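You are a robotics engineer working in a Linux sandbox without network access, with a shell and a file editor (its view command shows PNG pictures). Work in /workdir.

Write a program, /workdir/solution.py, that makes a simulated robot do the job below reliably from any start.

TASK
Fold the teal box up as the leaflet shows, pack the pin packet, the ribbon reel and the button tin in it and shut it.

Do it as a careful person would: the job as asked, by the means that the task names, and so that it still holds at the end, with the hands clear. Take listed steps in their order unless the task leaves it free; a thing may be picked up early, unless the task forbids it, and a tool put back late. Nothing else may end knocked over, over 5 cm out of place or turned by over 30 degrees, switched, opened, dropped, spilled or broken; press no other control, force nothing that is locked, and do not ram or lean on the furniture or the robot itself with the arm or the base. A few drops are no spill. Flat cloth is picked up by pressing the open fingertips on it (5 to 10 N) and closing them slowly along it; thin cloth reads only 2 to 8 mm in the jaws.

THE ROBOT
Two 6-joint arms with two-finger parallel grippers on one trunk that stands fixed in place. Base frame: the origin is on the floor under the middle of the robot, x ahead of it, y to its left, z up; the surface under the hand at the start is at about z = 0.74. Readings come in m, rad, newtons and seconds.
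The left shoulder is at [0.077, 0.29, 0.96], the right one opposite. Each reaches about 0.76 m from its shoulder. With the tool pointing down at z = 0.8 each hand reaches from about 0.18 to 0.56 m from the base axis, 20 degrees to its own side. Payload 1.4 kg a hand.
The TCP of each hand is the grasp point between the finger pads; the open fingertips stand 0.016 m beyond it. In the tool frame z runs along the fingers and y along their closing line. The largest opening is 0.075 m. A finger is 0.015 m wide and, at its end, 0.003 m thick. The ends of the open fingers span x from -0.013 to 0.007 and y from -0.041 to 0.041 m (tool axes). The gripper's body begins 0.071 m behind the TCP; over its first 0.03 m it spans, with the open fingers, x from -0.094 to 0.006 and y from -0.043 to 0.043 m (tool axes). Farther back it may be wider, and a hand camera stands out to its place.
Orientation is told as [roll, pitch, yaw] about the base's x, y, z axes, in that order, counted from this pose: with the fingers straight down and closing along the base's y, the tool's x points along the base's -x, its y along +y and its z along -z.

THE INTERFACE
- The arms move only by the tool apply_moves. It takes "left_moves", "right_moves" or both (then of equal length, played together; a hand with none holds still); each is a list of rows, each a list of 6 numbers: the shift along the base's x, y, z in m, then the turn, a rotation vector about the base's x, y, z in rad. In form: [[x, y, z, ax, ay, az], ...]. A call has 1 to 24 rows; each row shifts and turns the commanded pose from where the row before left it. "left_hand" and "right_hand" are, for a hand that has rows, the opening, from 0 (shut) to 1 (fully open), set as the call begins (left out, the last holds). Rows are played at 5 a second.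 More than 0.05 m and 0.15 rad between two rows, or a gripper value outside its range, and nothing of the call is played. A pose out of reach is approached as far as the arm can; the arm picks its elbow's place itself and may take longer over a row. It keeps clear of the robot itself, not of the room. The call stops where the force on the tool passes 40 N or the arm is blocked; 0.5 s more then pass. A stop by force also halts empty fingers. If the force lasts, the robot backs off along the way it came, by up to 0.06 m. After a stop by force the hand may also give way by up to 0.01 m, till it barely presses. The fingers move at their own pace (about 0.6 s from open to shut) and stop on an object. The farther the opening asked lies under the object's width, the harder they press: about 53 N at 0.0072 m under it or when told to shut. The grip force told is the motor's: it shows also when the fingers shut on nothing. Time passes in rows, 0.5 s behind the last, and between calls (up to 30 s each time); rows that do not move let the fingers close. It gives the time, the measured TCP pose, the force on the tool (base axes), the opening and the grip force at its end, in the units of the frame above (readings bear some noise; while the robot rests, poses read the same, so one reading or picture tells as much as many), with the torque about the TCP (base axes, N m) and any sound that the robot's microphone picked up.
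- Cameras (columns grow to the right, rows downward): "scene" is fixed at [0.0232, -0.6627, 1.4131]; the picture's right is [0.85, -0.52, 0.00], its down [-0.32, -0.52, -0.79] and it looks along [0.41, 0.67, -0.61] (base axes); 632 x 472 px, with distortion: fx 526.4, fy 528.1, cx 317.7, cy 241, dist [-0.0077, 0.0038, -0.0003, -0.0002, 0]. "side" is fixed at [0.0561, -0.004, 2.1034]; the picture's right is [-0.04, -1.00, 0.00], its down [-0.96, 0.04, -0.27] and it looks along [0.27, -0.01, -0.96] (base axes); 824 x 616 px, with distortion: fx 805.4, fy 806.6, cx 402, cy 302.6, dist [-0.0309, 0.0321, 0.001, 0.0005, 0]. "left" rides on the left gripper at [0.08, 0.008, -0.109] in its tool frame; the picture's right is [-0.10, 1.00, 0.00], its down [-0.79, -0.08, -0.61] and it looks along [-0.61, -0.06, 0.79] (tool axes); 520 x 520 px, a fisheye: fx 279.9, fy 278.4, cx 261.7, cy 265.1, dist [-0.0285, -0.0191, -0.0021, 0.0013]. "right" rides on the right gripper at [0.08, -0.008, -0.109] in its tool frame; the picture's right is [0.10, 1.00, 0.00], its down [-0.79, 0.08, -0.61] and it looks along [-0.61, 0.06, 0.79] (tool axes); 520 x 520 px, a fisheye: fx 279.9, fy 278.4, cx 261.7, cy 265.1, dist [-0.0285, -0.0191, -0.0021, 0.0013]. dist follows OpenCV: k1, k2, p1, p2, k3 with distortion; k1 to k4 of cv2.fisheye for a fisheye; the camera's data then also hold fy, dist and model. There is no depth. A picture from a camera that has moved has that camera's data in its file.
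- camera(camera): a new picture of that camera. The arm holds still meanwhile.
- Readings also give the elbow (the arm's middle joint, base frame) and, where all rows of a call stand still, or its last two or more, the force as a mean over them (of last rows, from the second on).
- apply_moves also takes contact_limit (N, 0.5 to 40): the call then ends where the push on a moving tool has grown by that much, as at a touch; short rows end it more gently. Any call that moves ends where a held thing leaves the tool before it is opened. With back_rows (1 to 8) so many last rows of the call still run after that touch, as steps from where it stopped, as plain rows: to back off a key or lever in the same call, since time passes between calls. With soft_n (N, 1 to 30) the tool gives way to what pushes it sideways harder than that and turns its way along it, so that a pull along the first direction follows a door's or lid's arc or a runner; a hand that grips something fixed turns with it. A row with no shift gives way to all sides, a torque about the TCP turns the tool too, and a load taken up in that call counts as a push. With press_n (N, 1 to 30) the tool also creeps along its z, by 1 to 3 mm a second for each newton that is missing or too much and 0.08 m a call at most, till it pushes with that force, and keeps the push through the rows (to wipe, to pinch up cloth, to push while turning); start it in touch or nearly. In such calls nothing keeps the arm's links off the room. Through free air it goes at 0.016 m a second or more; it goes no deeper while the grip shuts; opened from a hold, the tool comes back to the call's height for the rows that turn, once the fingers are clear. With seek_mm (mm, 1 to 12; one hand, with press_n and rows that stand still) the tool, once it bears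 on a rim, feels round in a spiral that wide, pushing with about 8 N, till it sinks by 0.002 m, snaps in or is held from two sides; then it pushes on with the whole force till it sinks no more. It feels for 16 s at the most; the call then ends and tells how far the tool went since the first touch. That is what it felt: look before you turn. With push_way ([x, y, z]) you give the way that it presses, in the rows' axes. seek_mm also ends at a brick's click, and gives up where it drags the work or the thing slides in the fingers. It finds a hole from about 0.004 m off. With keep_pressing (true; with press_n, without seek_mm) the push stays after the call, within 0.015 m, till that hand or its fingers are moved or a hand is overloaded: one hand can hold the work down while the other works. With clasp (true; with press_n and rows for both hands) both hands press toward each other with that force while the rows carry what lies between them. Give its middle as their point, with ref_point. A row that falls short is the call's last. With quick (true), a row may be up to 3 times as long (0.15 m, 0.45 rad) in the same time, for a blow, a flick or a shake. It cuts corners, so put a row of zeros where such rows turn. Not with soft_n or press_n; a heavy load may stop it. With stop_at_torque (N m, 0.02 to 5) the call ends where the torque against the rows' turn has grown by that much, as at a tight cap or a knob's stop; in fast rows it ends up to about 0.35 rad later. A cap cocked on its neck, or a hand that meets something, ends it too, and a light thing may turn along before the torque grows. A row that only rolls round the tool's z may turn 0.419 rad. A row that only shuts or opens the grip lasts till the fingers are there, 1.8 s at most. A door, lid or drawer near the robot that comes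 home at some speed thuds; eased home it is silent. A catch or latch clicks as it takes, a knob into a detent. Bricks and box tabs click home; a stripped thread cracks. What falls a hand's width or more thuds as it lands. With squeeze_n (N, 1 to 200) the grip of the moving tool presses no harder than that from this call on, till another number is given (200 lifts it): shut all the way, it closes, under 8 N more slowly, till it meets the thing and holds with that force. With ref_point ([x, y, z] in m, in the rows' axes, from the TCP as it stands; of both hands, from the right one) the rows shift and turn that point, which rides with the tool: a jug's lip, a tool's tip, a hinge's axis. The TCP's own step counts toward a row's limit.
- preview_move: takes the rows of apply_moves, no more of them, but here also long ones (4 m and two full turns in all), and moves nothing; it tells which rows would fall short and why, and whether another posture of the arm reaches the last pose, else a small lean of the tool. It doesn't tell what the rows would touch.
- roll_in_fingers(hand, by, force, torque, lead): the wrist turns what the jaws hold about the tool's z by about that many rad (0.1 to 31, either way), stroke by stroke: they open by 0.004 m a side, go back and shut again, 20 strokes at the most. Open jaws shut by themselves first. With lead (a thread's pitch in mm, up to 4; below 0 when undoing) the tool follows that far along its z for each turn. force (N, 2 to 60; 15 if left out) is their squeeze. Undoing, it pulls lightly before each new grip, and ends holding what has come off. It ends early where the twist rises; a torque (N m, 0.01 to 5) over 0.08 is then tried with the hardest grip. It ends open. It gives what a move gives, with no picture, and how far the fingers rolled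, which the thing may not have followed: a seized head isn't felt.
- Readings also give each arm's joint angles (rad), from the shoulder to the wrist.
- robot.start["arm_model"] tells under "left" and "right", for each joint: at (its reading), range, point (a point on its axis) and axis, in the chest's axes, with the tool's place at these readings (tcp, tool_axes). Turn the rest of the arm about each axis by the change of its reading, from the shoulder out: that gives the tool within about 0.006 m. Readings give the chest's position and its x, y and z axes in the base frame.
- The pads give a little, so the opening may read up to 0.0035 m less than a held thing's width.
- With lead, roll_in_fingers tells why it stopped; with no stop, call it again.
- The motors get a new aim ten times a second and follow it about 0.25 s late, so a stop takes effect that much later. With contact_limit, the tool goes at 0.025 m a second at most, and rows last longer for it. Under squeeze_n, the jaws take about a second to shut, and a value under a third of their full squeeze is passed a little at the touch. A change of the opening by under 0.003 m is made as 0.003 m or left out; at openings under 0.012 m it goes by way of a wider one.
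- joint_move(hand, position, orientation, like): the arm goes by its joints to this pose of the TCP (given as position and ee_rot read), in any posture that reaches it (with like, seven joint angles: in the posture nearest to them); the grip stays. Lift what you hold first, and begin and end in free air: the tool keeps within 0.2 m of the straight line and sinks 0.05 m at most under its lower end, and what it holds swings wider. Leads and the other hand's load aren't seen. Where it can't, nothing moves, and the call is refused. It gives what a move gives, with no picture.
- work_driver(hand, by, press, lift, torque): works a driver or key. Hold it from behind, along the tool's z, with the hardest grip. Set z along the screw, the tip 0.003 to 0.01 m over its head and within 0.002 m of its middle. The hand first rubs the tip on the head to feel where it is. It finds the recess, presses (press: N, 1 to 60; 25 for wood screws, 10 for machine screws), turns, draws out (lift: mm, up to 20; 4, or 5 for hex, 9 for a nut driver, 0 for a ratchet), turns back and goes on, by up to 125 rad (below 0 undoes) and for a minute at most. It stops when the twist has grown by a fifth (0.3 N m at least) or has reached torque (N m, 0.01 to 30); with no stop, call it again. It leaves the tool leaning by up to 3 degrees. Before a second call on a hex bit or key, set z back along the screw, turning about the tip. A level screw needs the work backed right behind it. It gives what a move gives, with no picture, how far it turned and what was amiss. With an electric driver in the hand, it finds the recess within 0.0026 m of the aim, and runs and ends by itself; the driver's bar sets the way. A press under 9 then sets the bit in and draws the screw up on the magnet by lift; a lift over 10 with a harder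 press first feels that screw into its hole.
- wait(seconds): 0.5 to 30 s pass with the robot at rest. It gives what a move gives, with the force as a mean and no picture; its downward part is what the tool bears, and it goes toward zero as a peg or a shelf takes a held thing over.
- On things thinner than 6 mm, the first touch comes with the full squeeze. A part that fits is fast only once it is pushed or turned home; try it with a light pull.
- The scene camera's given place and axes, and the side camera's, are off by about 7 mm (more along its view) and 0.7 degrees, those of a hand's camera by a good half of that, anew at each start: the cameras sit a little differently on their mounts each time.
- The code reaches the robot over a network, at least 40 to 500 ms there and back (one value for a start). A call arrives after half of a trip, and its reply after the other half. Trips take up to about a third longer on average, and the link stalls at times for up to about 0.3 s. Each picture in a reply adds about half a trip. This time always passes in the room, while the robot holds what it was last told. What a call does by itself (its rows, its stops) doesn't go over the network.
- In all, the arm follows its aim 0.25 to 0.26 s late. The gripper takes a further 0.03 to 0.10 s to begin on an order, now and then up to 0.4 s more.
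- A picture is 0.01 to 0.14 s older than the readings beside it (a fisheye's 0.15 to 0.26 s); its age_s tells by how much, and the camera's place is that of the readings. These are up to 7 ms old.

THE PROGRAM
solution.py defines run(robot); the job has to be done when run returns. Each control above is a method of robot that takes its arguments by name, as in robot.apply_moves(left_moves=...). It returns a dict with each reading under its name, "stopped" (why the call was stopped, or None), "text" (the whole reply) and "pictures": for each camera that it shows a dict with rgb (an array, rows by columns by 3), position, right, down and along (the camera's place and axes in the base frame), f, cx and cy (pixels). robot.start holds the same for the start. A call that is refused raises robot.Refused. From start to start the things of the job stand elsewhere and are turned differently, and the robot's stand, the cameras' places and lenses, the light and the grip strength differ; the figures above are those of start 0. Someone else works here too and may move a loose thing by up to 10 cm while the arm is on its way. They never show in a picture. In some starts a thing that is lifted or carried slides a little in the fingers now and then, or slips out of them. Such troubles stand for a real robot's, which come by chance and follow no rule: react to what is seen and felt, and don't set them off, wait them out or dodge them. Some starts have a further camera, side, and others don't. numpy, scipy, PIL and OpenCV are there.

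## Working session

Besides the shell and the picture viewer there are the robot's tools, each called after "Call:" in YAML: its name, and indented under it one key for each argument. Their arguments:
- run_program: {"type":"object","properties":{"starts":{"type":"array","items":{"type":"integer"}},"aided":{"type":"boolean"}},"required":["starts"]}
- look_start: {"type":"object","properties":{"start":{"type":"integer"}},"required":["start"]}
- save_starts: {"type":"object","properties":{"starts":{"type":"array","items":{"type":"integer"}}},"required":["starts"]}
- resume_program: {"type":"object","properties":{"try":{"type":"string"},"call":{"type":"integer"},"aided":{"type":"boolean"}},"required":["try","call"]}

Start 0 reads:
t: 0.0
left_position: [0.3062, 0.1291, 0.9826]
left_ee_rot: [-0.016, -0.004, -0.017]
left_wrist_force: [0.5, -0.1, 0.9]
left_torque: [0.01, 0.0, 0.02]
left_finger_gap: 0.075
left_grasp_force: 0.1
left_joint angles: [0.529, 0.239, 0.0, 1.546, 1.347, 1.56, 0.511]
left_elbow: [0.131, 0.2582, 1.217]
right_position: [0.2602, -0.082, 1.0007]
right_ee_rot: [0.005, -0.006, 0.016]
right_wrist_force: [0.2, 0.3, 0.5]
right_torque: [0.0, 0.03, 0.01]
right_finger_gap: 0.075
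right_grasp_force: 0.1
right_joint angles: [0.731, 0.209, 0.0, 1.51, 1.415, 1.571, 0.716]
right_elbow: [0.1161, -0.2499, 1.218]
chest position: [0.0001, -0.0002, 0.96]
chest axes: [[1.0, 0.0, 0.0], [0.0, 1.0, 0.0], [0.0, 0.0, 1.0]]
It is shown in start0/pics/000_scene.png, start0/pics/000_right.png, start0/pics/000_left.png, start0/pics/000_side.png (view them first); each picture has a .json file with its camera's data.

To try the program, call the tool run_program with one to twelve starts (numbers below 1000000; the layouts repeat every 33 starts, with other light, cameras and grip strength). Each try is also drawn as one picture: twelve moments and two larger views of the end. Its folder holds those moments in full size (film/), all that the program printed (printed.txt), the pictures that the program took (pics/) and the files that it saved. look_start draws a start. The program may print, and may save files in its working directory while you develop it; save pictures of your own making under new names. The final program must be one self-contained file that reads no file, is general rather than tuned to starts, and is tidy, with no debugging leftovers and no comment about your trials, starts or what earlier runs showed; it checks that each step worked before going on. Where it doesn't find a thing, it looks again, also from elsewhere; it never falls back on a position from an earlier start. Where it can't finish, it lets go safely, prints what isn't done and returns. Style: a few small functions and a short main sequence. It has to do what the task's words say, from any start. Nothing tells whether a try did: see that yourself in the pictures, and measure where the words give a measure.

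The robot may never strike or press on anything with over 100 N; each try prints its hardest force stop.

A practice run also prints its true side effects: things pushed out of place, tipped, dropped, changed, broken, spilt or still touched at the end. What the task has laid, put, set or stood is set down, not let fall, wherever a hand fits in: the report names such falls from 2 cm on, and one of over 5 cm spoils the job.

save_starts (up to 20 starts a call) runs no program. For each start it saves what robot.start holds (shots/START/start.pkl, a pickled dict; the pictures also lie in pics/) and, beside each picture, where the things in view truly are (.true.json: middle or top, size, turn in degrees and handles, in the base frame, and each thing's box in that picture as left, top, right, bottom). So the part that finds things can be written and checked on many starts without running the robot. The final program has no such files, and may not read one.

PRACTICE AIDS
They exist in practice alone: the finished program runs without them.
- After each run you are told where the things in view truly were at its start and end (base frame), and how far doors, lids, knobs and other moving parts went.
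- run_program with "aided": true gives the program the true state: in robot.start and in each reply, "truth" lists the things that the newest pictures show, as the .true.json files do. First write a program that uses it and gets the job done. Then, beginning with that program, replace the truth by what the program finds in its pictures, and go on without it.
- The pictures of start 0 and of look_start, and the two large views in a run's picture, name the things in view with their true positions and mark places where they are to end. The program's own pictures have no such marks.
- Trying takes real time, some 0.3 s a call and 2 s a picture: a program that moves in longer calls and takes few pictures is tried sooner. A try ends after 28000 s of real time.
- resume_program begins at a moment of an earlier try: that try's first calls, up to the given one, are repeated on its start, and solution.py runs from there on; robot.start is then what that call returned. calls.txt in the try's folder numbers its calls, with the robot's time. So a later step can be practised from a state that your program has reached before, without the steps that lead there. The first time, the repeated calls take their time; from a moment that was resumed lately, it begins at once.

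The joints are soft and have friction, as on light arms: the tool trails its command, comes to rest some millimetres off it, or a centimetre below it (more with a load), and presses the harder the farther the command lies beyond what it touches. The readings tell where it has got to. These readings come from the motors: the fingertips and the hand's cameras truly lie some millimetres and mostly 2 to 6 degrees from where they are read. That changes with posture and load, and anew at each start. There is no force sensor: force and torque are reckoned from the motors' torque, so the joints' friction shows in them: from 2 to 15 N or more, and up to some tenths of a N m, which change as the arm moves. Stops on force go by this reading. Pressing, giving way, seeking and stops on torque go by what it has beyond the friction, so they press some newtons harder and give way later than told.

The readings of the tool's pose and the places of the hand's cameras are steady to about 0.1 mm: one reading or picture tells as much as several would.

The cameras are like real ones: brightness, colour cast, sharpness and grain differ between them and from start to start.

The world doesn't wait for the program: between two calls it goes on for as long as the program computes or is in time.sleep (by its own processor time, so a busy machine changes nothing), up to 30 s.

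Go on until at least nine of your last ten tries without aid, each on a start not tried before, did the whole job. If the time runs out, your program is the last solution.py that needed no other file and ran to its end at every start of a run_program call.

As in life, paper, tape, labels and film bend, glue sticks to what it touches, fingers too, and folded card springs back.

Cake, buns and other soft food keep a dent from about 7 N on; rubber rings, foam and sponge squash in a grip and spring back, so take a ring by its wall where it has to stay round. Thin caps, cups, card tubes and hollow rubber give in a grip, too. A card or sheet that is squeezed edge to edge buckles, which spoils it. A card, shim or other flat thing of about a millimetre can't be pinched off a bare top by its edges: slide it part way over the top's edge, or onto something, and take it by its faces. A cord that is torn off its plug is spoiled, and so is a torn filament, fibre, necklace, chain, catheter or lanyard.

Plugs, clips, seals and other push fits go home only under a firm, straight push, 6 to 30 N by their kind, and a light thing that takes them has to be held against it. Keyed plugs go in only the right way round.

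```bash
cd /workdir; ls -laR . | head -50; cat start0/pics/*.json; nproc; free -g; python3 -c "import cv2, numpy, scipy; print(cv2.__version__, numpy.__version__, scipy.__version__)"; pip list 2>/dev/null
```

```text
.:
total 16
drwxr-xr-x  4 agent agent 4096 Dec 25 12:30 .
drwxr-xr-x 22 root  root  4096 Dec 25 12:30 ..
drwxr-xr-x  2 agent agent 4096 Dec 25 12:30 pics
drwxr-xr-x  3 agent agent 4096 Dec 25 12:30 start0

./pics:
total 8
drwxr-xr-x 2 agent agent 4096 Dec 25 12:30 .
drwxr-xr-x 4 agent agent 4096 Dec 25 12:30 ..

./start0:
total 12
drwxr-xr-x 3 agent agent 4096 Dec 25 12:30 .
drwxr-xr-x 4 agent agent 4096 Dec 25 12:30 ..
drwxr-xr-x 2 agent agent 4096 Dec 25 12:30 pics

./start0/pics:
total 2004
drwxr-xr-x 2 agent agent   4096 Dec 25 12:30 .
drwxr-xr-x 3 agent agent   4096 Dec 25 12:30 ..
-rw-r--r-- 1 agent agent    276 Jan  1  1970 000_left.json
-rw-r--r-- 1 agent agent 386287 Jan  1  1970 000_left.png
-rw-r--r-- 1 agent agent    277 Jan  1  1970 000_right.json
-rw-r--r-- 1 agent agent 359397 Jan  1  1970 000_right.png
-rw-r--r-- 1 agent agent    277 Jan  1  1970 000_scene.json
-rw-r--r-- 1 agent agent 484450 Jan  1  1970 000_scene.png
-rw-r--r-- 1 agent agent    275 Jan  1  1970 000_side.json
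-rw-r--r-- 1 agent agent 788268 Jan  1  1970 000_side.png
{"position": [0.2256, 0.1401, 1.0912], "right": [0.1142, 0.9934, -0.0152], "down": [0.7841, -0.0808, 0.6154], "along": [0.61, -0.0822, -0.7881], "f": 279.9, "cx": 261.7, "cy": 265.1, "fy": 278.4, "dist": [-0.0285, -0.0191, -0.0021, 0.0013], "model": "fisheye", "age_s": 0.243}{"position": [0.1806, -0.0914, 1.1103], "right": [-0.1124, 0.9937, 0.0037], "down": [0.7827, 0.0862, 0.6164], "along": [0.6121, 0.0722, -0.7874], "f": 279.9, "cx": 261.7, "cy": 265.1, "fy": 278.4, "dist": [-0.0285, -0.0191, -0.0021, 0.0013], "model": "fisheye", "age_s": 0.188}{"position": [0.0232, -0.6627, 1.4131], "right": [0.8514, -0.5246, 0.0], "down": [-0.321, -0.5211, -0.7908], "along": [0.4148, 0.6733, -0.612], "f": 526.4, "cx": 317.7, "cy": 241.0, "fy": 528.1, "dist": [-0.0077, 0.0038, -0.0003, -0.0002, 0], "model": "radial", "age_s": 0.014}{"position": [0.0561, -0.004, 2.1034], "right": [-0.0373, -0.9993, 0.0], "down": [-0.9608, 0.0359, -0.2749], "along": [0.2747, -0.0103, -0.9615], "f": 805.4, "cx": 402.0, "cy": 302.6, "fy": 806.6, "dist": [-0.0309, 0.0321, 0.001, 0.0005, 0], "model": "radial", "age_s": 0.04}2
               total        used        free      shared  buff/cache   available
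Mem:               3           0           3           0           0           3
Swap:              0           0           0
4.12.0 2.3.5 1.16.1
```

View /workdir/start0/pics/000_scene.png

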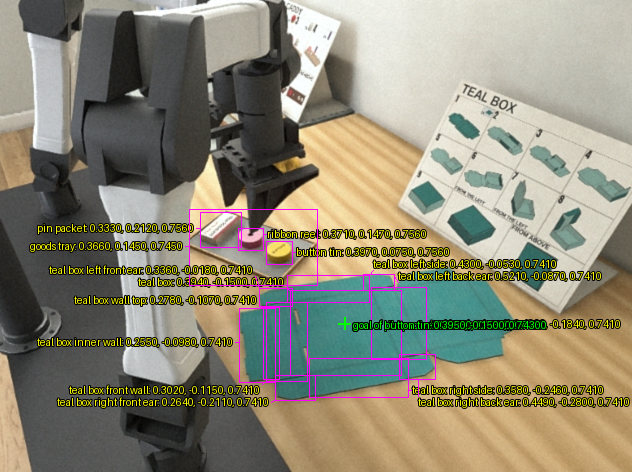

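View /workdir/start0/pics/000_side.png

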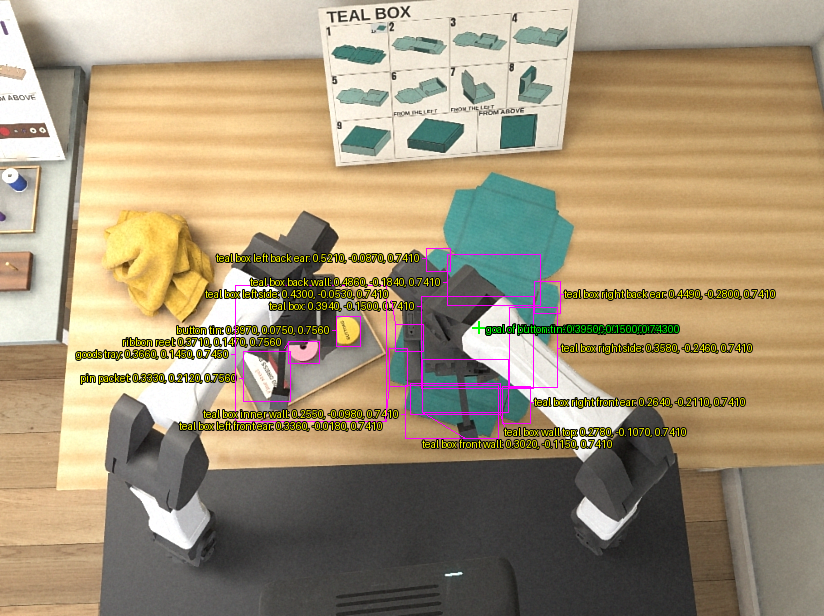

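View /workdir/start0/pics/000_left.png

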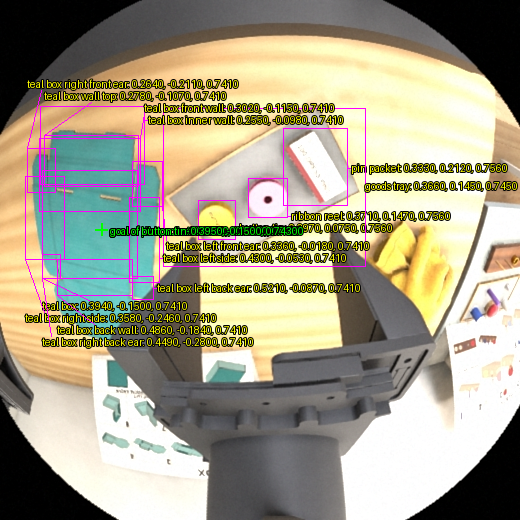

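View /workdir/start0/pics/000_right.png

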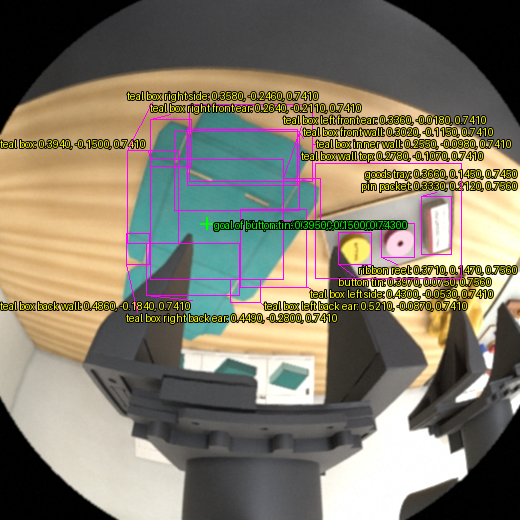

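Call:
save_starts:
  starts: [0,1,2,3,4,5,6,7,8,9,10,11,12,13,14,15,16,17,18,19]

```text
shots/0: start.pkl, pics/000_scene.true.json, pics/000_right.true.json, pics/000_left.true.json, pics/000_side.true.json
shots/1: start.pkl, pics/000_scene.true.json, pics/000_right.true.json, pics/000_left.true.json, pics/000_side.true.json
shots/2: start.pkl, pics/000_scene.true.json, pics/000_right.true.json, pics/000_left.true.json, pics/000_side.true.json
shots/3: start.pkl, pics/000_scene.true.json, pics/000_right.true.json, pics/000_left.true.json, pics/000_side.true.json
shots/4: start.pkl, pics/000_scene.true.json, pics/000_right.true.json, pics/000_left.true.json, pics/000_side.true.json
shots/5: start.pkl, pics/000_scene.true.json, pics/000_right.true.json, pics/000_left.true.json, pics/000_side.true.json
shots/6: start.pkl, pics/000_scene.true.json, pics/000_right.true.json, pics/000_left.true.json, pics/000_side.true.json
shots/7: start.pkl, pics/000_scene.true.json, pics/000_right.true.json, pics/000_left.true.json, pics/000_side.true.json
shots/8: start.pkl, pics/000_scene.true.json, pics/000_right.true.json, pics/000_left.true.json, pics/000_side.true.json
shots/9: start.pkl, pics/000_scene.true.json, pics/000_right.true.json, pics/000_left.true.json, pics/000_side.true.json
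shots/10: start.pkl, pics/000_scene.true.json, pics/000_right.true.json, pics/000_left.true.json, pics/000_side.true.json
shots/11: start.pkl, pics/000_scene.true.json, pics/000_right.true.json, pics/000_left.true.json, pics/000_side.true.json
shots/12: start.pkl, pics/000_scene.true.json, pics/000_right.true.json, pics/000_left.true.json, pics/000_side.true.json
shots/13: start.pkl, pics/000_scene.true.json, pics/000_right.true.json, pics/000_left.true.json, pics/000_side.true.json
shots/14: start.pkl, pics/000_scene.true.json, pics/000_right.true.json, pics/000_left.true.json, pics/000_side.true.json
shots/15: start.pkl, pics/000_scene.true.json, pics/000_right.true.json, pics/000_left.true.json, pics/000_side.true.json
shots/16: start.pkl, pics/000_scene.true.json, pics/000_right.true.json, pics/000_left.true.json, pics/000_side.true.json
shots/17: start.pkl, pics/000_scene.true.json, pics/000_right.true.json, pics/000_left.true.json, pics/000_side.true.json
shots/18: start.pkl, pics/000_scene.true.json, pics/000_right.true.json, pics/000_left.true.json, pics/000_side.true.json
shots/19: start.pkl, pics/000_scene.true.json, pics/000_right.true.json, pics/000_left.true.json, pics/000_side.true.json
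```

Call:
save_starts:
  starts: [20,21,22,23,24,25,26,27,28,29,30,31,32]

```text
shots/20: start.pkl, pics/000_scene.true.json, pics/000_right.true.json, pics/000_left.true.json, pics/000_side.true.json
shots/21: start.pkl, pics/000_scene.true.json, pics/000_right.true.json, pics/000_left.true.json, pics/000_side.true.json
shots/22: start.pkl, pics/000_scene.true.json, pics/000_right.true.json, pics/000_left.true.json, pics/000_side.true.json
shots/23: start.pkl, pics/000_scene.true.json, pics/000_right.true.json, pics/000_left.true.json, pics/000_side.true.json
shots/24: start.pkl, pics/000_scene.true.json, pics/000_right.true.json, pics/000_left.true.json, pics/000_side.true.json
shots/25: start.pkl, pics/000_scene.true.json, pics/000_right.true.json, pics/000_left.true.json, pics/000_side.true.json
shots/26: start.pkl, pics/000_scene.true.json, pics/000_right.true.json, pics/000_left.true.json, pics/000_side.true.json
shots/27: start.pkl, pics/000_scene.true.json, pics/000_right.true.json, pics/000_left.true.json, pics/000_side.true.json
shots/28: start.pkl, pics/000_scene.true.json, pics/000_right.true.json, pics/000_left.true.json, pics/000_side.true.json
shots/29: start.pkl, pics/000_scene.true.json, pics/000_right.true.json, pics/000_left.true.json, pics/000_side.true.json
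shots/30: start.pkl, pics/000_scene.true.json, pics/000_right.true.json, pics/000_left.true.json, pics/000_side.true.json
shots/31: start.pkl, pics/000_scene.true.json, pics/000_right.true.json, pics/000_left.true.json, pics/000_side.true.json
shots/32: start.pkl, pics/000_scene.true.json, pics/000_right.true.json, pics/000_left.true.json, pics/000_side.true.json
```

```bash
cd /workdir; ls -R shots/0; cat shots/0/pics/000_side.true.json; python3 -c "
import pickle
d=pickle.load(open('shots/0/start.pkl','rb'))
for k,v in d.items():
    if k=='pictures':
        for c,p in v.items(): print(c,{a:(b.shape if hasattr(b,'shape') and a=='rgb' else b) for a,b in p.items()})
    else: print(k,repr(v))
"
```

```text
shots/0:
pics
start.pkl

shots/0/pics:
000_left.json
000_left.png
000_left.true.json
000_right.json
000_right.png
000_right.true.json
000_scene.json
000_scene.png
000_scene.true.json
000_side.json
000_side.png
000_side.true.json
{"time_s": 0.0, "things": [{"name": "teal box", "centre": [0.394, -0.15, 0.741], "size": [0.163, 0.153, 0.003], "yaw": -110.0, "tilt": 0, "foot_top_z": [0.74, 0.743], "box": [421, 296, 533, 388]}, {"name": "pin packet", "centre": [0.333, 0.212, 0.756], "size": [0.09, 0.042, 0.02], "yaw": 30.0, "tilt": 0, "foot_top_z": [0.746, 0.766], "box": [243, 351, 290, 401]}, {"name": "teal box inside", "top": [0.395, -0.15, 0.743], "size": [0.136, 0.116], "yaw": -110.0}, {"name": "ribbon reel", "centre": [0.371, 0.147, 0.756], "size": [0.05, 0.05, 0.02], "yaw": -153.0, "tilt": 0, "foot_top_z": [0.746, 0.766], "box": [288, 341, 319, 363]}, {"name": "button tin", "centre": [0.397, 0.075, 0.756], "size": [0.049, 0.049, 0.02], "yaw": 19.0, "tilt": 0, "foot_top_z": [0.746, 0.766], "box": [336, 316, 360, 346]}, {"name": "goods tray", "centre": [0.366, 0.145,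 0.745], "size": [0.14, 0.24, 0.01], "yaw": 27.0, "tilt": 0, "foot_top_z": [0.74, 0.75], "box": [235, 285, 386, 421]}, {"name": "teal box inner wall", "centre": [0.255, -0.098, 0.741], "handles": [[0.243, -0.094, 0.741]], "moves": "turns", "axis": [0.35, 0.94, 0.0], "pivot": [0.275, -0.106, 0.741], "now": 0.0, "shut_open": [90.0, 0.0], "box": [405, 385, 498, 438]}, {"name": "teal box wall top", "centre": [0.278, -0.107, 0.741], "moves": "turns", "axis": [0.35, 0.94, 0.0], "pivot": [0.282, -0.108, 0.741], "now": -0.0, "shut_open": [90.0, 0.0], "box": [410, 383, 500, 414]}, {"name": "teal box front wall", "centre": [0.302, -0.115, 0.741], "moves": "turns", "axis": [0.35, 0.94, 0.0], "pivot": [0.322, -0.123, 0.741], "now": -0.0, "shut_open": [90.0, 0.0], "box": [422, 359, 508, 412]}, {"name": "teal box left front ear", "centre": [0.336, -0.018, 0.741], "handles": [[0.313, -0.019, 0.741]], "moves": "turns", "axis": [0.35, 0.94, 0.0], "pivot": [0.361, -0.027, 0.741], "now": -0.0, "shut_open": [90.0, 0.0], "box": [389, 348, 407, 386]}, {"name": "teal box right front ear", "centre": [0.264, -0.211, 0.741], "handles": [[0.246, -0.2, 0.741]], "moves": "turns", "axis": [0.35, 0.94, 0.0], "pivot": [0.289, -0.221, 0.741], "now": -0.0, "shut_open": [90.0, 0.0], "box": [502, 386, 530, 423]}, {"name": "teal box left side", "centre": [0.43, -0.053, 0.741], "moves": "turns", "axis": [0.94, -0.35, 0.0], "pivot": [0.422, -0.073, 0.741], "now": 0.0, "shut_open": [90.0, 0.0], "box": [395, 324, 423, 351]}, {"name": "teal box right side", "centre": [0.358, -0.246, 0.741], "moves": "turns", "axis": [-0.94, 0.35, 0.0], "pivot": [0.365, -0.226, 0.741], "now": 0.0, "shut_open": [90.0, 0.0], "box": [509, 307, 557, 387]}, {"name": "teal box back wall", "centre": [0.486, -0.184, 0.741], "moves": "turns",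 "axis": [-0.35, -0.94, 0.0], "pivot": [0.466, -0.176, 0.741], "now": -0.0, "shut_open": [90.0, 0.0], "box": [447, 254, 540, 305]}, {"name": "teal box left back ear", "centre": [0.521, -0.087, 0.741], "handles": [[0.535, -0.102, 0.741]], "moves": "turns", "axis": [-0.35, -0.94, 0.0], "pivot": [0.499, -0.078, 0.741], "now": 0.0, "shut_open": [90.0, 0.0], "box": [426, 248, 450, 271]}, {"name": "teal box right back ear", "centre": [0.449, -0.28, 0.741], "handles": [[0.468, -0.283, 0.741]], "moves": "turns", "axis": [-0.35, -0.94, 0.0], "pivot": [0.426, -0.272, 0.741], "now": 0.0, "shut_open": [90.0, 0.0], "box": [534, 281, 560, 313]}]}stopped None
text 't: 0.0\nleft_position: [0.3062, 0.1291, 0.9826]\nleft_ee_rot: [-0.016, -0.004, -0.017]\nleft_wrist_force: [0.5, -0.1, 0.9]\nleft_torque: [0.01, 0.0, 0.02]\nleft_finger_gap: 0.075\nleft_grasp_force: 0.1\nleft_joint angles: [0.529, 0.239, 0.0, 1.546, 1.347, 1.56, 0.511]\nleft_elbow: [0.131, 0.2582, 1.217]\nright_position: [0.2602, -0.082, 1.0007]\nright_ee_rot: [0.005, -0.006, 0.016]\nright_wrist_force: [0.2, 0.3, 0.5]\nright_torque: [0.0, 0.03, 0.01]\nright_finger_gap: 0.075\nright_grasp_force: 0.1\nright_joint angles: [0.731, 0.209, 0.0, 1.51, 1.415, 1.571, 0.716]\nright_elbow: [0.1161, -0.2499, 1.218]\nchest position: [0.0001, -0.0002, 0.96]\nchest axes: [[1.0, 0.0, 0.0], [0.0, 1.0, 0.0], [0.0, 0.0, 1.0]]'
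t 0.0
left_position [0.3062, 0.1291, 0.9826]
left_ee_rot [-0.016, -0.004, -0.017]
left_wrist_force [0.5, -0.1, 0.9]
left_torque [0.01, 0.0, 0.02]
left_finger_gap 0.075
left_grasp_force 0.1
left_joint angles [0.529, 0.239, 0.0, 1.546, 1.347, 1.56, 0.511]
left_elbow [0.131, 0.2582, 1.217]
right_position [0.2602, -0.082, 1.0007]
right_ee_rot [0.005, -0.006, 0.016]
right_wrist_force [0.2, 0.3, 0.5]
right_torque [0.0, 0.03, 0.01]
right_finger_gap 0.075
right_grasp_force 0.1
right_joint angles [0.731, 0.209, 0.0, 1.51, 1.415, 1.571, 0.716]
right_elbow [0.1161, -0.2499, 1.218]
chest position [0.0001, -0.0002, 0.96]
chest axes [[1.0, 0.0, 0.0], [0.0, 1.0, 0.0], [0.0, 0.0, 1.0]]
scene {'position': array([ 0.0232, -0.6627,  1.4131]), 'right': array([ 0.8514, -0.5246,  0.    ]), 'down': array([-0.321 , -0.5211, -0.7908]), 'along': array([ 0.4148,  0.6733, -0.612 ]), 'f': 526.4, 'cx': 317.7, 'cy': 241.0, 'fy': 528.1, 'dist': array([-0.0077,  0.0038, -0.0003, -0.0002,  0.    ]), 'model': 'radial', 'age_s': 0.014, 'rgb': (472, 632, 3)}
right {'position': array([ 0.1806, -0.0914,  1.1103]), 'right': array([-0.1124,  0.9937,  0.0037]), 'down': array([0.7827, 0.0862, 0.6164]), 'along': array([ 0.6121,  0.0722, -0.7874]), 'f': 279.9, 'cx': 261.7, 'cy': 265.1, 'fy': 278.4, 'dist': array([-0.0285, -0.0191, -0.0021,  0.0013]), 'model': 'fisheye', 'age_s': 0.188, 'rgb': (520, 520, 3)}
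left {'position': array([0.2256, 0.1401, 1.0912]), 'right': array([ 0.1142,  0.9934, -0.0152]), 'down': array([ 0.7841, -0.0808,  0.6154]), 'along': array([ 0.61  , -0.0822, -0.7881]), 'f': 279.9, 'cx': 261.7, 'cy': 265.1, 'fy': 278.4, 'dist': array([-0.0285, -0.0191, -0.0021,  0.0013]), 'model': 'fisheye', 'age_s': 0.243, 'rgb': (520, 520, 3)}
side {'position': array([ 0.0561, -0.004 ,  2.1034]), 'right': array([-0.0373, -0.9993,  0.    ]), 'down': array([-0.9608,  0.0359, -0.2749]), 'along': array([ 0.2747, -0.0103, -0.9615]), 'f': 805.4, 'cx': 402.0, 'cy': 302.6, 'fy': 806.6, 'dist': array([-0.0309,  0.0321,  0.001 ,  0.0005,  0.    ]), 'model': 'radial', 'age_s': 0.04, 'rgb': (616, 824, 3)}
arm_model {'left': {'at': [0.52866, 0.23876, 0.0, 1.54566, 1.3467, 1.55945, 0.51191], 'range': [[-2.58309, 3.01942], [-1.53589, 2.05949], [0.0, 0.0], [0.03491, 3.05433], [-1.53589, 1.53589], [0.03491, 3.10669], [-2.05949, 2.05949]], 'point': [[0.06, 0.3, -0.0409], [0.0773, 0.2899, 0.0], [0.0773, 0.2899, 0.0], [0.1312, 0.2584, 0.2565], [0.3489, 0.1312, 0.2632], [0.3837, 0.1109, 0.1896], [0.3497, 0.1303, 0.1539]], 'axis': [[0.0, 0.0, -1.0], [0.5043, 0.8635, 0.0], [0.0, 0.0, 0.0], [0.5043, 0.8635, 0.0], [0.5043, 0.8635, 0.0], [0.8635, -0.5043, 0.0104], [-0.0033, 0.015, 0.9999]], 'slides': [False, False, False, False, False, False, False], 'tcp': [0.3062, 0.1291, 0.0227], 'tool_axes': [[-0.9999, 0.0168, -0.0036], [0.0168, 0.9997, -0.0149], [0.0033, -0.015, -0.9999]]}, 'right': {'at': [0.73059, 0.21014, 0.0, 1.50919, 1.41476, 1.57097, 0.71524], 'range': [[-2.58309, 3.01942], [-1.53589, 2.05949], [0.0, 0.0], [0.03491, 3.05433], [-1.53589, 1.53589], [0.03491, 3.10669], [-2.05949, 2.05949]], 'point': [[0.06, -0.3, -0.0409], [0.0749, -0.2866, 0.0], [0.0749, -0.2866, 0.0], [0.1159, -0.2499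, 0.2582], [0.303, -0.0823, 0.2813], [0.3328, -0.0555, 0.2076], [0.3036, -0.0817, 0.172]], 'axis': [[0.0, 0.0, 1.0], [-0.6674, 0.7447, 0.0], [0.0, 0.0, 0.0], [-0.6674, 0.7447, 0.0], [-0.6674, 0.7447, 0.0], [-0.7447, -0.6673, -0.0075], [0.0057, 0.0048, -1.0]], 'slides': [False, False, False, False, False, False, False], 'tcp': [0.2603, -0.0818, 0.0407], 'tool_axes': [[-0.9999, -0.0155, -0.0058], [-0.0155, 0.9999, 0.0047], [0.0057, 0.0048, -1.0]]}}
```

View /workdir/shots/0/pics/000_side.png

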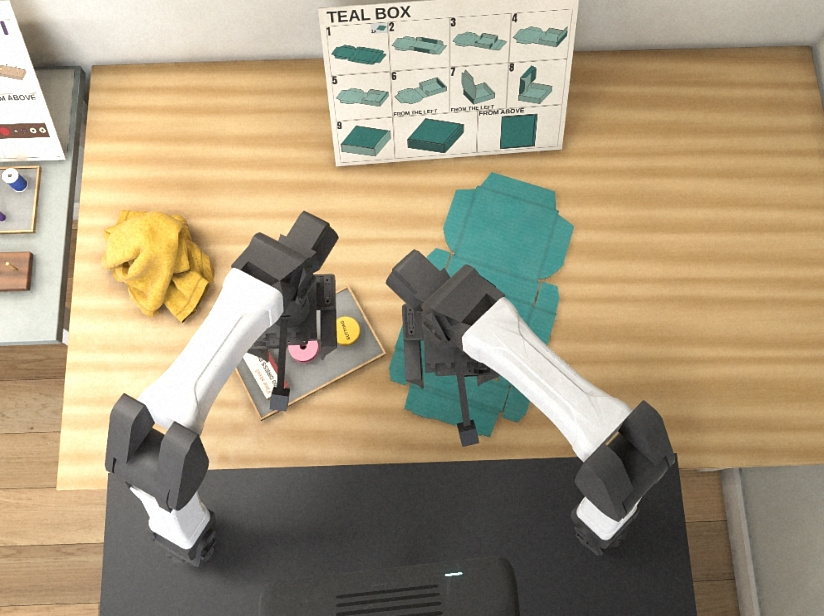

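```bash
cd /workdir; mkdir -p dev view; cat > dev/summ.py <<'E'
import json,glob,pickle,numpy as np
for s in range(33):
    d=pickle.load(open(f'shots/{s}/start.pkl','rb'))
    T={}
    for f in glob.glob(f'shots/{s}/pics/*.true.json'):
        for t in json.load(open(f))['things']: T[t['name']]=t
    b=T['teal box']
    print(s,list(d['pictures']),'box',b['centre'],b['size'],b['yaw'],'tray',T['goods tray']['centre'],T['goods tray']['size'],T['goods tray']['yaw'])
    print('    ',[(n,T[n]['centre'],T[n]['size'],T[n]['yaw']) for n in ['pin packet','ribbon reel','button tin'] if n in T], [n for n in T if not n.startswith('teal') and n not in ['pin packet','ribbon reel','button tin','goods tray']])
    print('    ', d['chest position'], d['pictures']['scene']['position'], d['pictures']['side']['position'] if 'side' in d['pictures'] else None, d['left_position'], d['right_position'])
E
python3 dev/summ.py
```

```text
0 ['scene', 'right', 'left', 'side'] box [0.394, -0.15, 0.741] [0.163, 0.153, 0.003] -110.0 tray [0.366, 0.145, 0.745] [0.14, 0.24, 0.01] 27.0
     [('pin packet', [0.333, 0.212, 0.756], [0.09, 0.042, 0.02], 30.0), ('ribbon reel', [0.371, 0.147, 0.756], [0.05, 0.05, 0.02], -153.0), ('button tin', [0.397, 0.075, 0.756], [0.049, 0.049, 0.02], 19.0)] []
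     [0.0001, -0.0002, 0.96] [ 0.0232 -0.6627  1.4131] [ 0.0561 -0.004   2.1034] [0.3062, 0.1291, 0.9826] [0.2602, -0.082, 1.0007]
1 ['scene', 'right', 'left', 'side'] box [0.384, -0.097, 0.741] [0.163, 0.153, 0.003] -163.0 tray [0.371, 0.229, 0.745] [0.14, 0.24, 0.01] -22.0
     [('pin packet', [0.398, 0.299, 0.756], [0.09, 0.042, 0.02], -19.0), ('ribbon reel', [0.375, 0.227, 0.756], [0.05, 0.05, 0.02], 158.0), ('button tin', [0.339, 0.16, 0.756], [0.049, 0.049, 0.02], -30.0)] []
     [-0.0, 0.0001, 0.96] [ 0.0725 -0.5996  1.4956] [ 0.5945 -0.2114  1.7538] [0.3299, 0.2207, 0.9992] [0.2651, -0.0623, 0.9972]Traceback (most recent call last):
  File "/workdir/dev/summ.py", line 8, in <module>
    print(s,list(d['pictures']),'box',b['centre'],b['size'],b['yaw'],'tray',T['goods tray']['centre'],T['goods tray']['size'],T['goods tray']['yaw'])
                                                                            ~^^^^^^^^^^^^^^
KeyError: 'goods tray'
```

```bash
cd /workdir; cat > dev/summ.py <<'E'
import json,glob,pickle,numpy as np
for s in range(33):
    d=pickle.load(open(f'shots/{s}/start.pkl','rb'))
    T={}
    for f in glob.glob(f'shots/{s}/pics/*.true.json'):
        for t in json.load(open(f))['things']: T[t['name']]=t
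    b=T['teal box']
    g=T.get('goods tray',{'centre':None,'yaw':None})
    print(s,'side' in d['pictures'],'box',b['centre'],b['size'],b['yaw'],'tray',g['centre'],g['yaw'], [n for n in T if not n.startswith('teal') and n not in ['pin packet','ribbon reel','button tin','goods tray']])
    print('    ',[(n[:3],T[n]['centre'],T[n]['size'][0],T[n]['yaw']) for n in ['pin packet','ribbon reel','button tin'] if n in T])
    print('    ', d['chest position'], d['pictures']['scene']['position'], d['pictures']['side']['position'] if 'side' in d['pictures'] else None)
E
python3 dev/summ.py; cat shots/0/pics/000_scene.true.json | python3 -c "
import json,sys
for t in json.load(sys.stdin)['things']: print(t['name'])"
```

```text
0 True box [0.394, -0.15, 0.741] [0.163, 0.153, 0.003] -110.0 tray [0.366, 0.145, 0.745] 27.0 []
     [('pin', [0.333, 0.212, 0.756], 0.09, 30.0), ('rib', [0.371, 0.147, 0.756], 0.05, -153.0), ('but', [0.397, 0.075, 0.756], 0.049, 19.0)]
     [0.0001, -0.0002, 0.96] [ 0.0232 -0.6627  1.4131] [ 0.0561 -0.004   2.1034]
1 True box [0.384, -0.097, 0.741] [0.163, 0.153, 0.003] -163.0 tray [0.371, 0.229, 0.745] -22.0 []
     [('pin', [0.398, 0.299, 0.756], 0.09, -19.0), ('rib', [0.375, 0.227, 0.756], 0.05, 158.0), ('but', [0.339, 0.16, 0.756], 0.049, -30.0)]
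     [-0.0, 0.0001, 0.96] [ 0.0725 -0.5996  1.4956] [ 0.5945 -0.2114  1.7538]
2 True box [0.409, -0.32, 0.741] [0.163, 0.153, 0.003] -157.0 tray None None ['yellow t-shirt']
     [('pin', [0.487, 0.037, 0.756], 0.09, -118.0), ('rib', [0.42, 0.071, 0.756], 0.05, 59.0), ('but', [0.359, 0.117, 0.756], 0.049, -129.0)]
     [-0.0, 0.0002, 0.96] [-0.1104 -0.7966  1.4312] [ 0.069  -0.5157  2.164 ]
3 True box [0.321, -0.055, 0.741] [0.163, 0.153, 0.003] -145.0 tray [0.405, 0.237, 0.745] -94.0 []
     [('pin', [0.479, 0.231, 0.756], 0.09, -91.0), ('rib', [0.404, 0.232, 0.756], 0.05, 86.0), ('but', [0.329, 0.246, 0.756], 0.049, -102.0)]
     [0.0, -0.0001, 0.96] [0.5649 0.7211 1.346 ] [ 0.3116 -0.0235  1.7946]
4 True box [0.327, -0.017, 0.741] [0.163, 0.153, 0.003] 176.0 tray None None []
     [('pin', [0.526, 0.308, 0.756], 0.09, -7.0), ('rib', [0.519, 0.233, 0.756], 0.05, 170.0), ('but', [0.497, 0.16, 0.756], 0.049, -18.0)]
     [0.0001, 0.0001, 0.9602] [ 0.1228 -0.6046  1.4948] [ 0.521  -0.0861  1.7891]
5 True box [0.446, -0.124, 0.741] [0.163, 0.153, 0.003] -153.0 tray None None []
     [('pin', [0.603, 0.094, 0.756], 0.09, -177.0), ('rib', [0.598, 0.17, 0.756], 0.05, 0.0), ('but', [0.608, 0.245, 0.756], 0.049, 172.0)]
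     [0.0003, 0.0001, 0.9601] [0.2302 0.535  1.692 ] [ 0.3005 -0.1222  1.8467]
6 True box [0.363, -0.099, 0.741] [0.163, 0.153, 0.003] -133.0 tray [0.4, 0.23, 0.745] -121.0 []
     [('pin', [0.464, 0.191, 0.756], 0.09, -118.0), ('rib', [0.397, 0.226, 0.756], 0.05, 59.0), ('but', [0.337, 0.273, 0.756], 0.049, -129.0)]
     [-0.0, 0.0001, 0.9601] [0.7797 0.6524 1.3535] [ 0.1248 -0.2951  2.0926]
7 True box [0.491, -0.204, 0.741] [0.163, 0.153, 0.003] -110.0 tray [0.564, 0.172, 0.745] 85.0 []
     [('pin', [0.49, 0.178, 0.756], 0.09, 88.0), ('rib', [0.565, 0.177, 0.756], 0.05, -95.0), ('but', [0.64, 0.161, 0.756], 0.049, 77.0)]
     [0.0001, -0.0002, 0.9599] [ 0.2551 -0.4994  1.6325] [0.5283 0.1825 1.755 ]
8 True box [0.409, -0.145, 0.741] [0.163, 0.153, 0.003] -89.0 tray [0.481, 0.208, 0.745] 135.0 []
     [('pin', [0.428, 0.155, 0.756], 0.09, 138.0), ('rib', [0.477, 0.212, 0.756], 0.05, -45.0), ('but', [0.538, 0.259, 0.756], 0.049, 127.0)]
     [0.0001, 0.0002, 0.9599] [ 0.1653 -0.5324  1.5361] [ 0.1798 -0.2385  2.0771]
9 True box [0.437, -0.236, 0.741] [0.163, 0.153, 0.003] -101.0 tray [0.447, 0.028, 0.745] -94.0 []
     [('pin', [0.522, 0.022, 0.756], 0.09, -91.0), ('rib', [0.447, 0.023, 0.756], 0.05, 86.0), ('but', [0.372, 0.038, 0.756], 0.049, -102.0)]
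     [-0.0001, -0.0, 0.96] [-0.0214 -0.6133  1.4428] [ 0.1614 -0.0731  1.7139]
10 True box [0.398, -0.086, 0.741] [0.163, 0.153, 0.003] -161.0 tray None None []
     [('pin', [0.637, 0.275, 0.756], 0.09, -4.0), ('rib', [0.633, 0.2, 0.756], 0.05, 173.0), ('but', [0.615, 0.125, 0.756], 0.049, -15.0)]
     [-0.0001, -0.0, 0.9598] [ 0.1131 -0.5977  1.4459] [0.3637 0.268  1.6982]
11 True box [0.444, -0.252, 0.741] [0.163, 0.153, 0.003] 177.0 tray [0.45, 0.122, 0.745] -91.0 ['yellow t-shirt']
     [('pin', [0.525, 0.12, 0.756], 0.09, -88.0), ('rib', [0.449, 0.117, 0.756], 0.05, 89.0), ('but', [0.374, 0.127, 0.756], 0.049, -99.0)]
     [-0.0, -0.0, 0.9602] [0.2361 0.5685 1.6485] [ 0.3072 -0.0208  1.8885]
12 True box [0.449, -0.177, 0.741] [0.163, 0.153, 0.003] -171.0 tray [0.394, 0.162, 0.745] 105.0 []
     [('pin', [0.322, 0.143, 0.756], 0.09, 108.0), ('rib', [0.393, 0.167, 0.756], 0.05, -75.0), ('but', [0.469, 0.178, 0.756], 0.049, 97.0)]
     [-0.0001, 0.0001, 0.96] [ 0.256  -0.6375  1.6291] [0.2368 0.1568 1.8451]
13 True box [0.43, -0.197, 0.741] [0.163, 0.153, 0.003] -156.0 tray [0.348, 0.131, 0.745] 54.0 []
     [('pin', [0.287, 0.175, 0.756], 0.09, 57.0), ('rib', [0.351, 0.135, 0.756], 0.05, -126.0), ('but', [0.407, 0.084, 0.756], 0.049, 46.0)]
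     [0.0, 0.0001, 0.96] [ 0.0594 -0.6982  1.5574] [ 0.2971 -0.2035  1.8219]
14 True box [0.461, -0.164, 0.741] [0.163, 0.153, 0.003] -135.0 tray [0.443, 0.163, 0.745] -50.0 []
     [('pin', [0.5, 0.211, 0.756], 0.09, -47.0), ('rib', [0.446, 0.159, 0.756], 0.05, 130.0), ('but', [0.382, 0.117, 0.756], 0.049, -58.0)]
     [0.0, 0.0, 0.96] [0.4077 0.5856 1.5335] [ 0.3133 -0.0513  1.8171]
15 True box [0.416, -0.252, 0.741] [0.163, 0.153, 0.003] -115.0 tray [0.325, -0.016, 0.745] 84.0 []
     [('pin', [0.25, -0.008, 0.756], 0.09, 87.0), ('rib', [0.326, -0.011, 0.756], 0.05, -96.0), ('but', [0.4, -0.028, 0.756], 0.049, 76.0)]
     [0.0001, 0.0, 0.9601] [ 0.0369 -0.8235  1.4811] [ 0.2716 -0.0916  1.8138]
16 True box [0.433, -0.272, 0.741] [0.163, 0.153, 0.003] -168.0 tray [0.356, 0.072, 0.745] 168.0 []
     [('pin', [0.34, -0.002, 0.756], 0.09, 171.0), ('rib', [0.351, 0.073, 0.756], 0.05, -12.0), ('but', [0.376, 0.145, 0.756], 0.049, 160.0)]
     [0.0001, -0.0, 0.9599] [ 0.0896 -0.7661  1.5229] [ 0.4998 -0.1903  1.8012]
17 True box [0.517, -0.194, 0.741] [0.163, 0.153, 0.003] 163.0 tray [0.5, 0.137, 0.745] 51.0 ['yellow t-shirt']
     [('pin', [0.442, 0.184, 0.756], 0.09, 54.0), ('rib', [0.503, 0.141, 0.756], 0.05, -129.0), ('but', [0.557, 0.086, 0.756], 0.049, 43.0)]
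     [-0.0001, 0.0001, 0.96] [0.159  0.8778 1.8659] [ 0.3528 -0.0705  1.8851]
18 True box [0.439, -0.1, 0.741] [0.163, 0.153, 0.003] -83.0 tray [0.439, 0.193, 0.745] 168.0 []
     [('pin', [0.424, 0.12, 0.756], 0.09, 171.0), ('rib', [0.434, 0.194, 0.756], 0.05, -12.0), ('but', [0.459, 0.267, 0.756], 0.049, 160.0)]
     [-0.0, -0.0, 0.9601] [0.0398 1.0106 1.494 ] [0.5387 0.0085 1.78  ]
19 True box [0.33, -0.127, 0.741] [0.163, 0.153, 0.003] 172.0 tray [0.412, 0.236, 0.745] -96.0 []
     [('pin', [0.487, 0.228, 0.756], 0.09, -93.0), ('rib', [0.412, 0.232, 0.756], 0.05, 84.0), ('but', [0.337, 0.249, 0.756], 0.049, -104.0)]
     [-0.0003, -0.0, 0.9599] [ 0.1644 -0.537   1.6541] [ 0.6289 -0.325   2.1233]
20 True box [0.443, -0.15, 0.741] [0.163, 0.153, 0.003] 177.0 tray [0.435, 0.153, 0.745] 108.0 []
     [('pin', [0.363, 0.13, 0.756], 0.09, 111.0), ('rib', [0.433, 0.158, 0.756], 0.05, -72.0), ('but', [0.508, 0.172, 0.756], 0.049, 100.0)]
     [0.0001, -0.0002, 0.9599] [ 0.372  -0.6438  1.6291] [ 0.1398 -0.2713  2.1002]
21 True box [0.384, -0.256, 0.741] [0.163, 0.153, 0.003] -112.0 tray None None ['yellow t-shirt']
     [('pin', [0.484, -0.01, 0.756], 0.09, 175.0), ('rib', [0.49, 0.065, 0.756], 0.05, -8.0), ('but', [0.51, 0.139, 0.756], 0.049, 164.0)]
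     [-0.0001, 0.0001, 0.96] [-0.0787 -0.6679  1.4157] [ 0.1957 -0.0022  1.8635]
22 True box [0.415, -0.107, 0.741] [0.163, 0.153, 0.003] -101.0 tray [0.596, 0.189, 0.745] 143.0 []
     [('pin', [0.551, 0.129, 0.756], 0.09, 146.0), ('rib', [0.592, 0.192, 0.756], 0.05, -37.0), ('but', [0.644, 0.247, 0.756], 0.049, 135.0)]
     [0.0, -0.0, 0.96] [ 0.3036 -0.5581  1.5367] [0.2874 0.2158 1.7333]
23 True box [0.401, -0.087, 0.741] [0.163, 0.153, 0.003] -178.0 tray [0.335, 0.23, 0.745] -79.0 []
     [('pin', [0.408, 0.245, 0.756], 0.09, -76.0), ('rib', [0.336, 0.226, 0.756], 0.05, 101.0), ('but', [0.259, 0.219, 0.756], 0.049, -87.0)]
     [-0.0001, 0.0001, 0.96] [0.5547 0.5811 1.536 ] [ 0.2084 -0.1139  1.7998]
24 True box [0.421, -0.031, 0.741] [0.163, 0.153, 0.003] -115.0 tray [0.489, 0.254, 0.745] 7.0 []
     [('pin', [0.479, 0.328, 0.756], 0.09, 10.0), ('rib', [0.494, 0.254, 0.756], 0.05, -173.0), ('but', [0.495, 0.178, 0.756], 0.049, -1.0)]
     [-0.0001, -0.0001, 0.9601] [0.2548 0.7998 1.3585] [0.3066 0.0855 1.7821]
25 True box [0.494, -0.261, 0.741] [0.163, 0.153, 0.003] -172.0 tray None None []
     [('pin', [0.715, -0.06, 0.756], 0.09, -169.0), ('rib', [0.699, 0.014, 0.756], 0.05, 8.0), ('but', [0.697, 0.09, 0.756], 0.049, -180.0)]
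     [0.0003, -0.0, 0.9599] [ 0.4242 -0.7278  1.6745] [0.3593 0.1585 1.8773]
26 True box [0.429, -0.182, 0.741] [0.163, 0.153, 0.003] -87.0 tray [0.363, 0.127, 0.745] -90.0 []
     [('pin', [0.438, 0.128, 0.756], 0.09, -87.0), ('rib', [0.363, 0.122, 0.756], 0.05, 90.0), ('but', [0.287, 0.131, 0.756], 0.049, -98.0)]
     [0.0001, 0.0, 0.96] [-0.0525 -0.6524  1.4101] [ 0.1499 -0.4019  2.085 ]
27 True box [0.443, -0.191, 0.741] [0.163, 0.153, 0.003] 180.0 tray None None []
     [('pin', [0.505, 0.2, 0.756], 0.09, 40.0), ('rib', [0.554, 0.143, 0.756], 0.05, -143.0), ('but', [0.593, 0.077, 0.756], 0.049, 29.0)]
     [0.0002, 0.0002, 0.9601] [0.0765 0.8381 1.8648] [ 0.314  -0.2204  1.846 ]
28 True box [0.46, -0.143, 0.741] [0.163, 0.153, 0.003] -94.0 tray [0.536, 0.143, 0.745] 125.0 []
     [('pin', [0.474, 0.1, 0.756], 0.09, 128.0), ('rib', [0.533, 0.148, 0.756], 0.05, -55.0), ('but', [0.6, 0.184, 0.756], 0.049, 117.0)]
     [0.0001, 0.0, 0.96] [ 0.4404 -0.5659  1.6036] [0.3742 0.1382 1.7518]
29 True box [0.435, -0.153, 0.741] [0.163, 0.153, 0.003] -122.0 tray [0.428, 0.142, 0.745] 98.0 []
     [('pin', [0.353, 0.131, 0.756], 0.09, 101.0), ('rib', [0.427, 0.147, 0.756], 0.05, -82.0), ('but', [0.503, 0.149, 0.756], 0.049, 90.0)]
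     [-0.0001, 0.0002, 0.9601] [ 0.2839 -0.6721  1.5574] [ 0.3216 -0.0303  1.7821]
30 True box [0.408, -0.023, 0.741] [0.163, 0.153, 0.003] -117.0 tray [0.55, 0.247, 0.745] -130.0 []
     [('pin', [0.608, 0.198, 0.756], 0.09, -127.0), ('rib', [0.547, 0.243, 0.756], 0.05, 50.0), ('but', [0.495, 0.298, 0.756], 0.049, -138.0)]
     [0.0, -0.0, 0.96] [ 0.338  -0.5478  1.5226] [0.2243 0.3053 1.7106]
31 True box [0.437, -0.122, 0.741] [0.163, 0.153, 0.003] -164.0 tray [0.485, 0.178, 0.745] 121.0 ['yellow t-shirt']
     [('pin', [0.421, 0.139, 0.756], 0.09, 124.0), ('rib', [0.483, 0.182, 0.756], 0.05, -59.0), ('but', [0.552, 0.214, 0.756], 0.049, 113.0)]
     [0.0001, -0.0001, 0.9598] [ 0.1365 -0.7164  1.3959] [0.2816 0.096  1.7265]
32 True box [0.392, -0.139, 0.741] [0.163, 0.153, 0.003] -171.0 tray [0.412, 0.188, 0.745] 10.0 []
     [('pin', [0.399, 0.262, 0.756], 0.09, 13.0), ('rib', [0.417, 0.189, 0.756], 0.05, -170.0), ('but', [0.421, 0.112, 0.756], 0.049, 2.0)]
     [0.0001, 0.0001, 0.96] [-0.0641 -0.6428  1.4117] [0.6035 0.1155 1.7834]
teal box
pin packet
teal box inside
ribbon reel
button tin
goods tray
teal box inner wall
teal box wall top
teal box front wall
teal box left front ear
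teal box right front ear
teal box left side
teal box right side
teal box back wall
teal box left back ear
teal box right back ear
```

```bash
cd /workdir; cat > dev/sheet.py <<'E'
import sys
from PIL import Image, ImageDraw
def sheet(files,out,cols,w,labels=None):
    ims=[Image.open(f).convert('RGB') for f in files]
    h=max(int(w*i.height/i.width) for i in ims)
    rows=(len(ims)+cols-1)//cols
    S=Image.new('RGB',(cols*w,rows*h))
    for k,i in enumerate(ims):
        j=i.resize((w,int(w*i.height/i.width)),Image.LANCZOS)
        ImageDraw.Draw(j).text((3,3),labels[k] if labels else files[k].split('/')[-1],fill=(255,0,0))
        S.paste(j,((k%cols)*w,(k//cols)*h))
    S.save(out)
if __name__=='__main__':
    sheet(sys.argv[4:],sys.argv[1],int(sys.argv[2]),int(sys.argv[3]))
E
python3 -c "
import sys; sys.path.insert(0,'dev')
from sheet import sheet
sheet([f'shots/{s}/pics/000_side.png' for s in range(1,13)],'view/a.png',4,480,[str(s) for s in range(1,13)])
sheet([f'shots/{s}/pics/000_scene.png' for s in range(1,13)],'view/b.png',4,480,[str(s) for s in range(1,13)])
"
```

```text
(no output)
```

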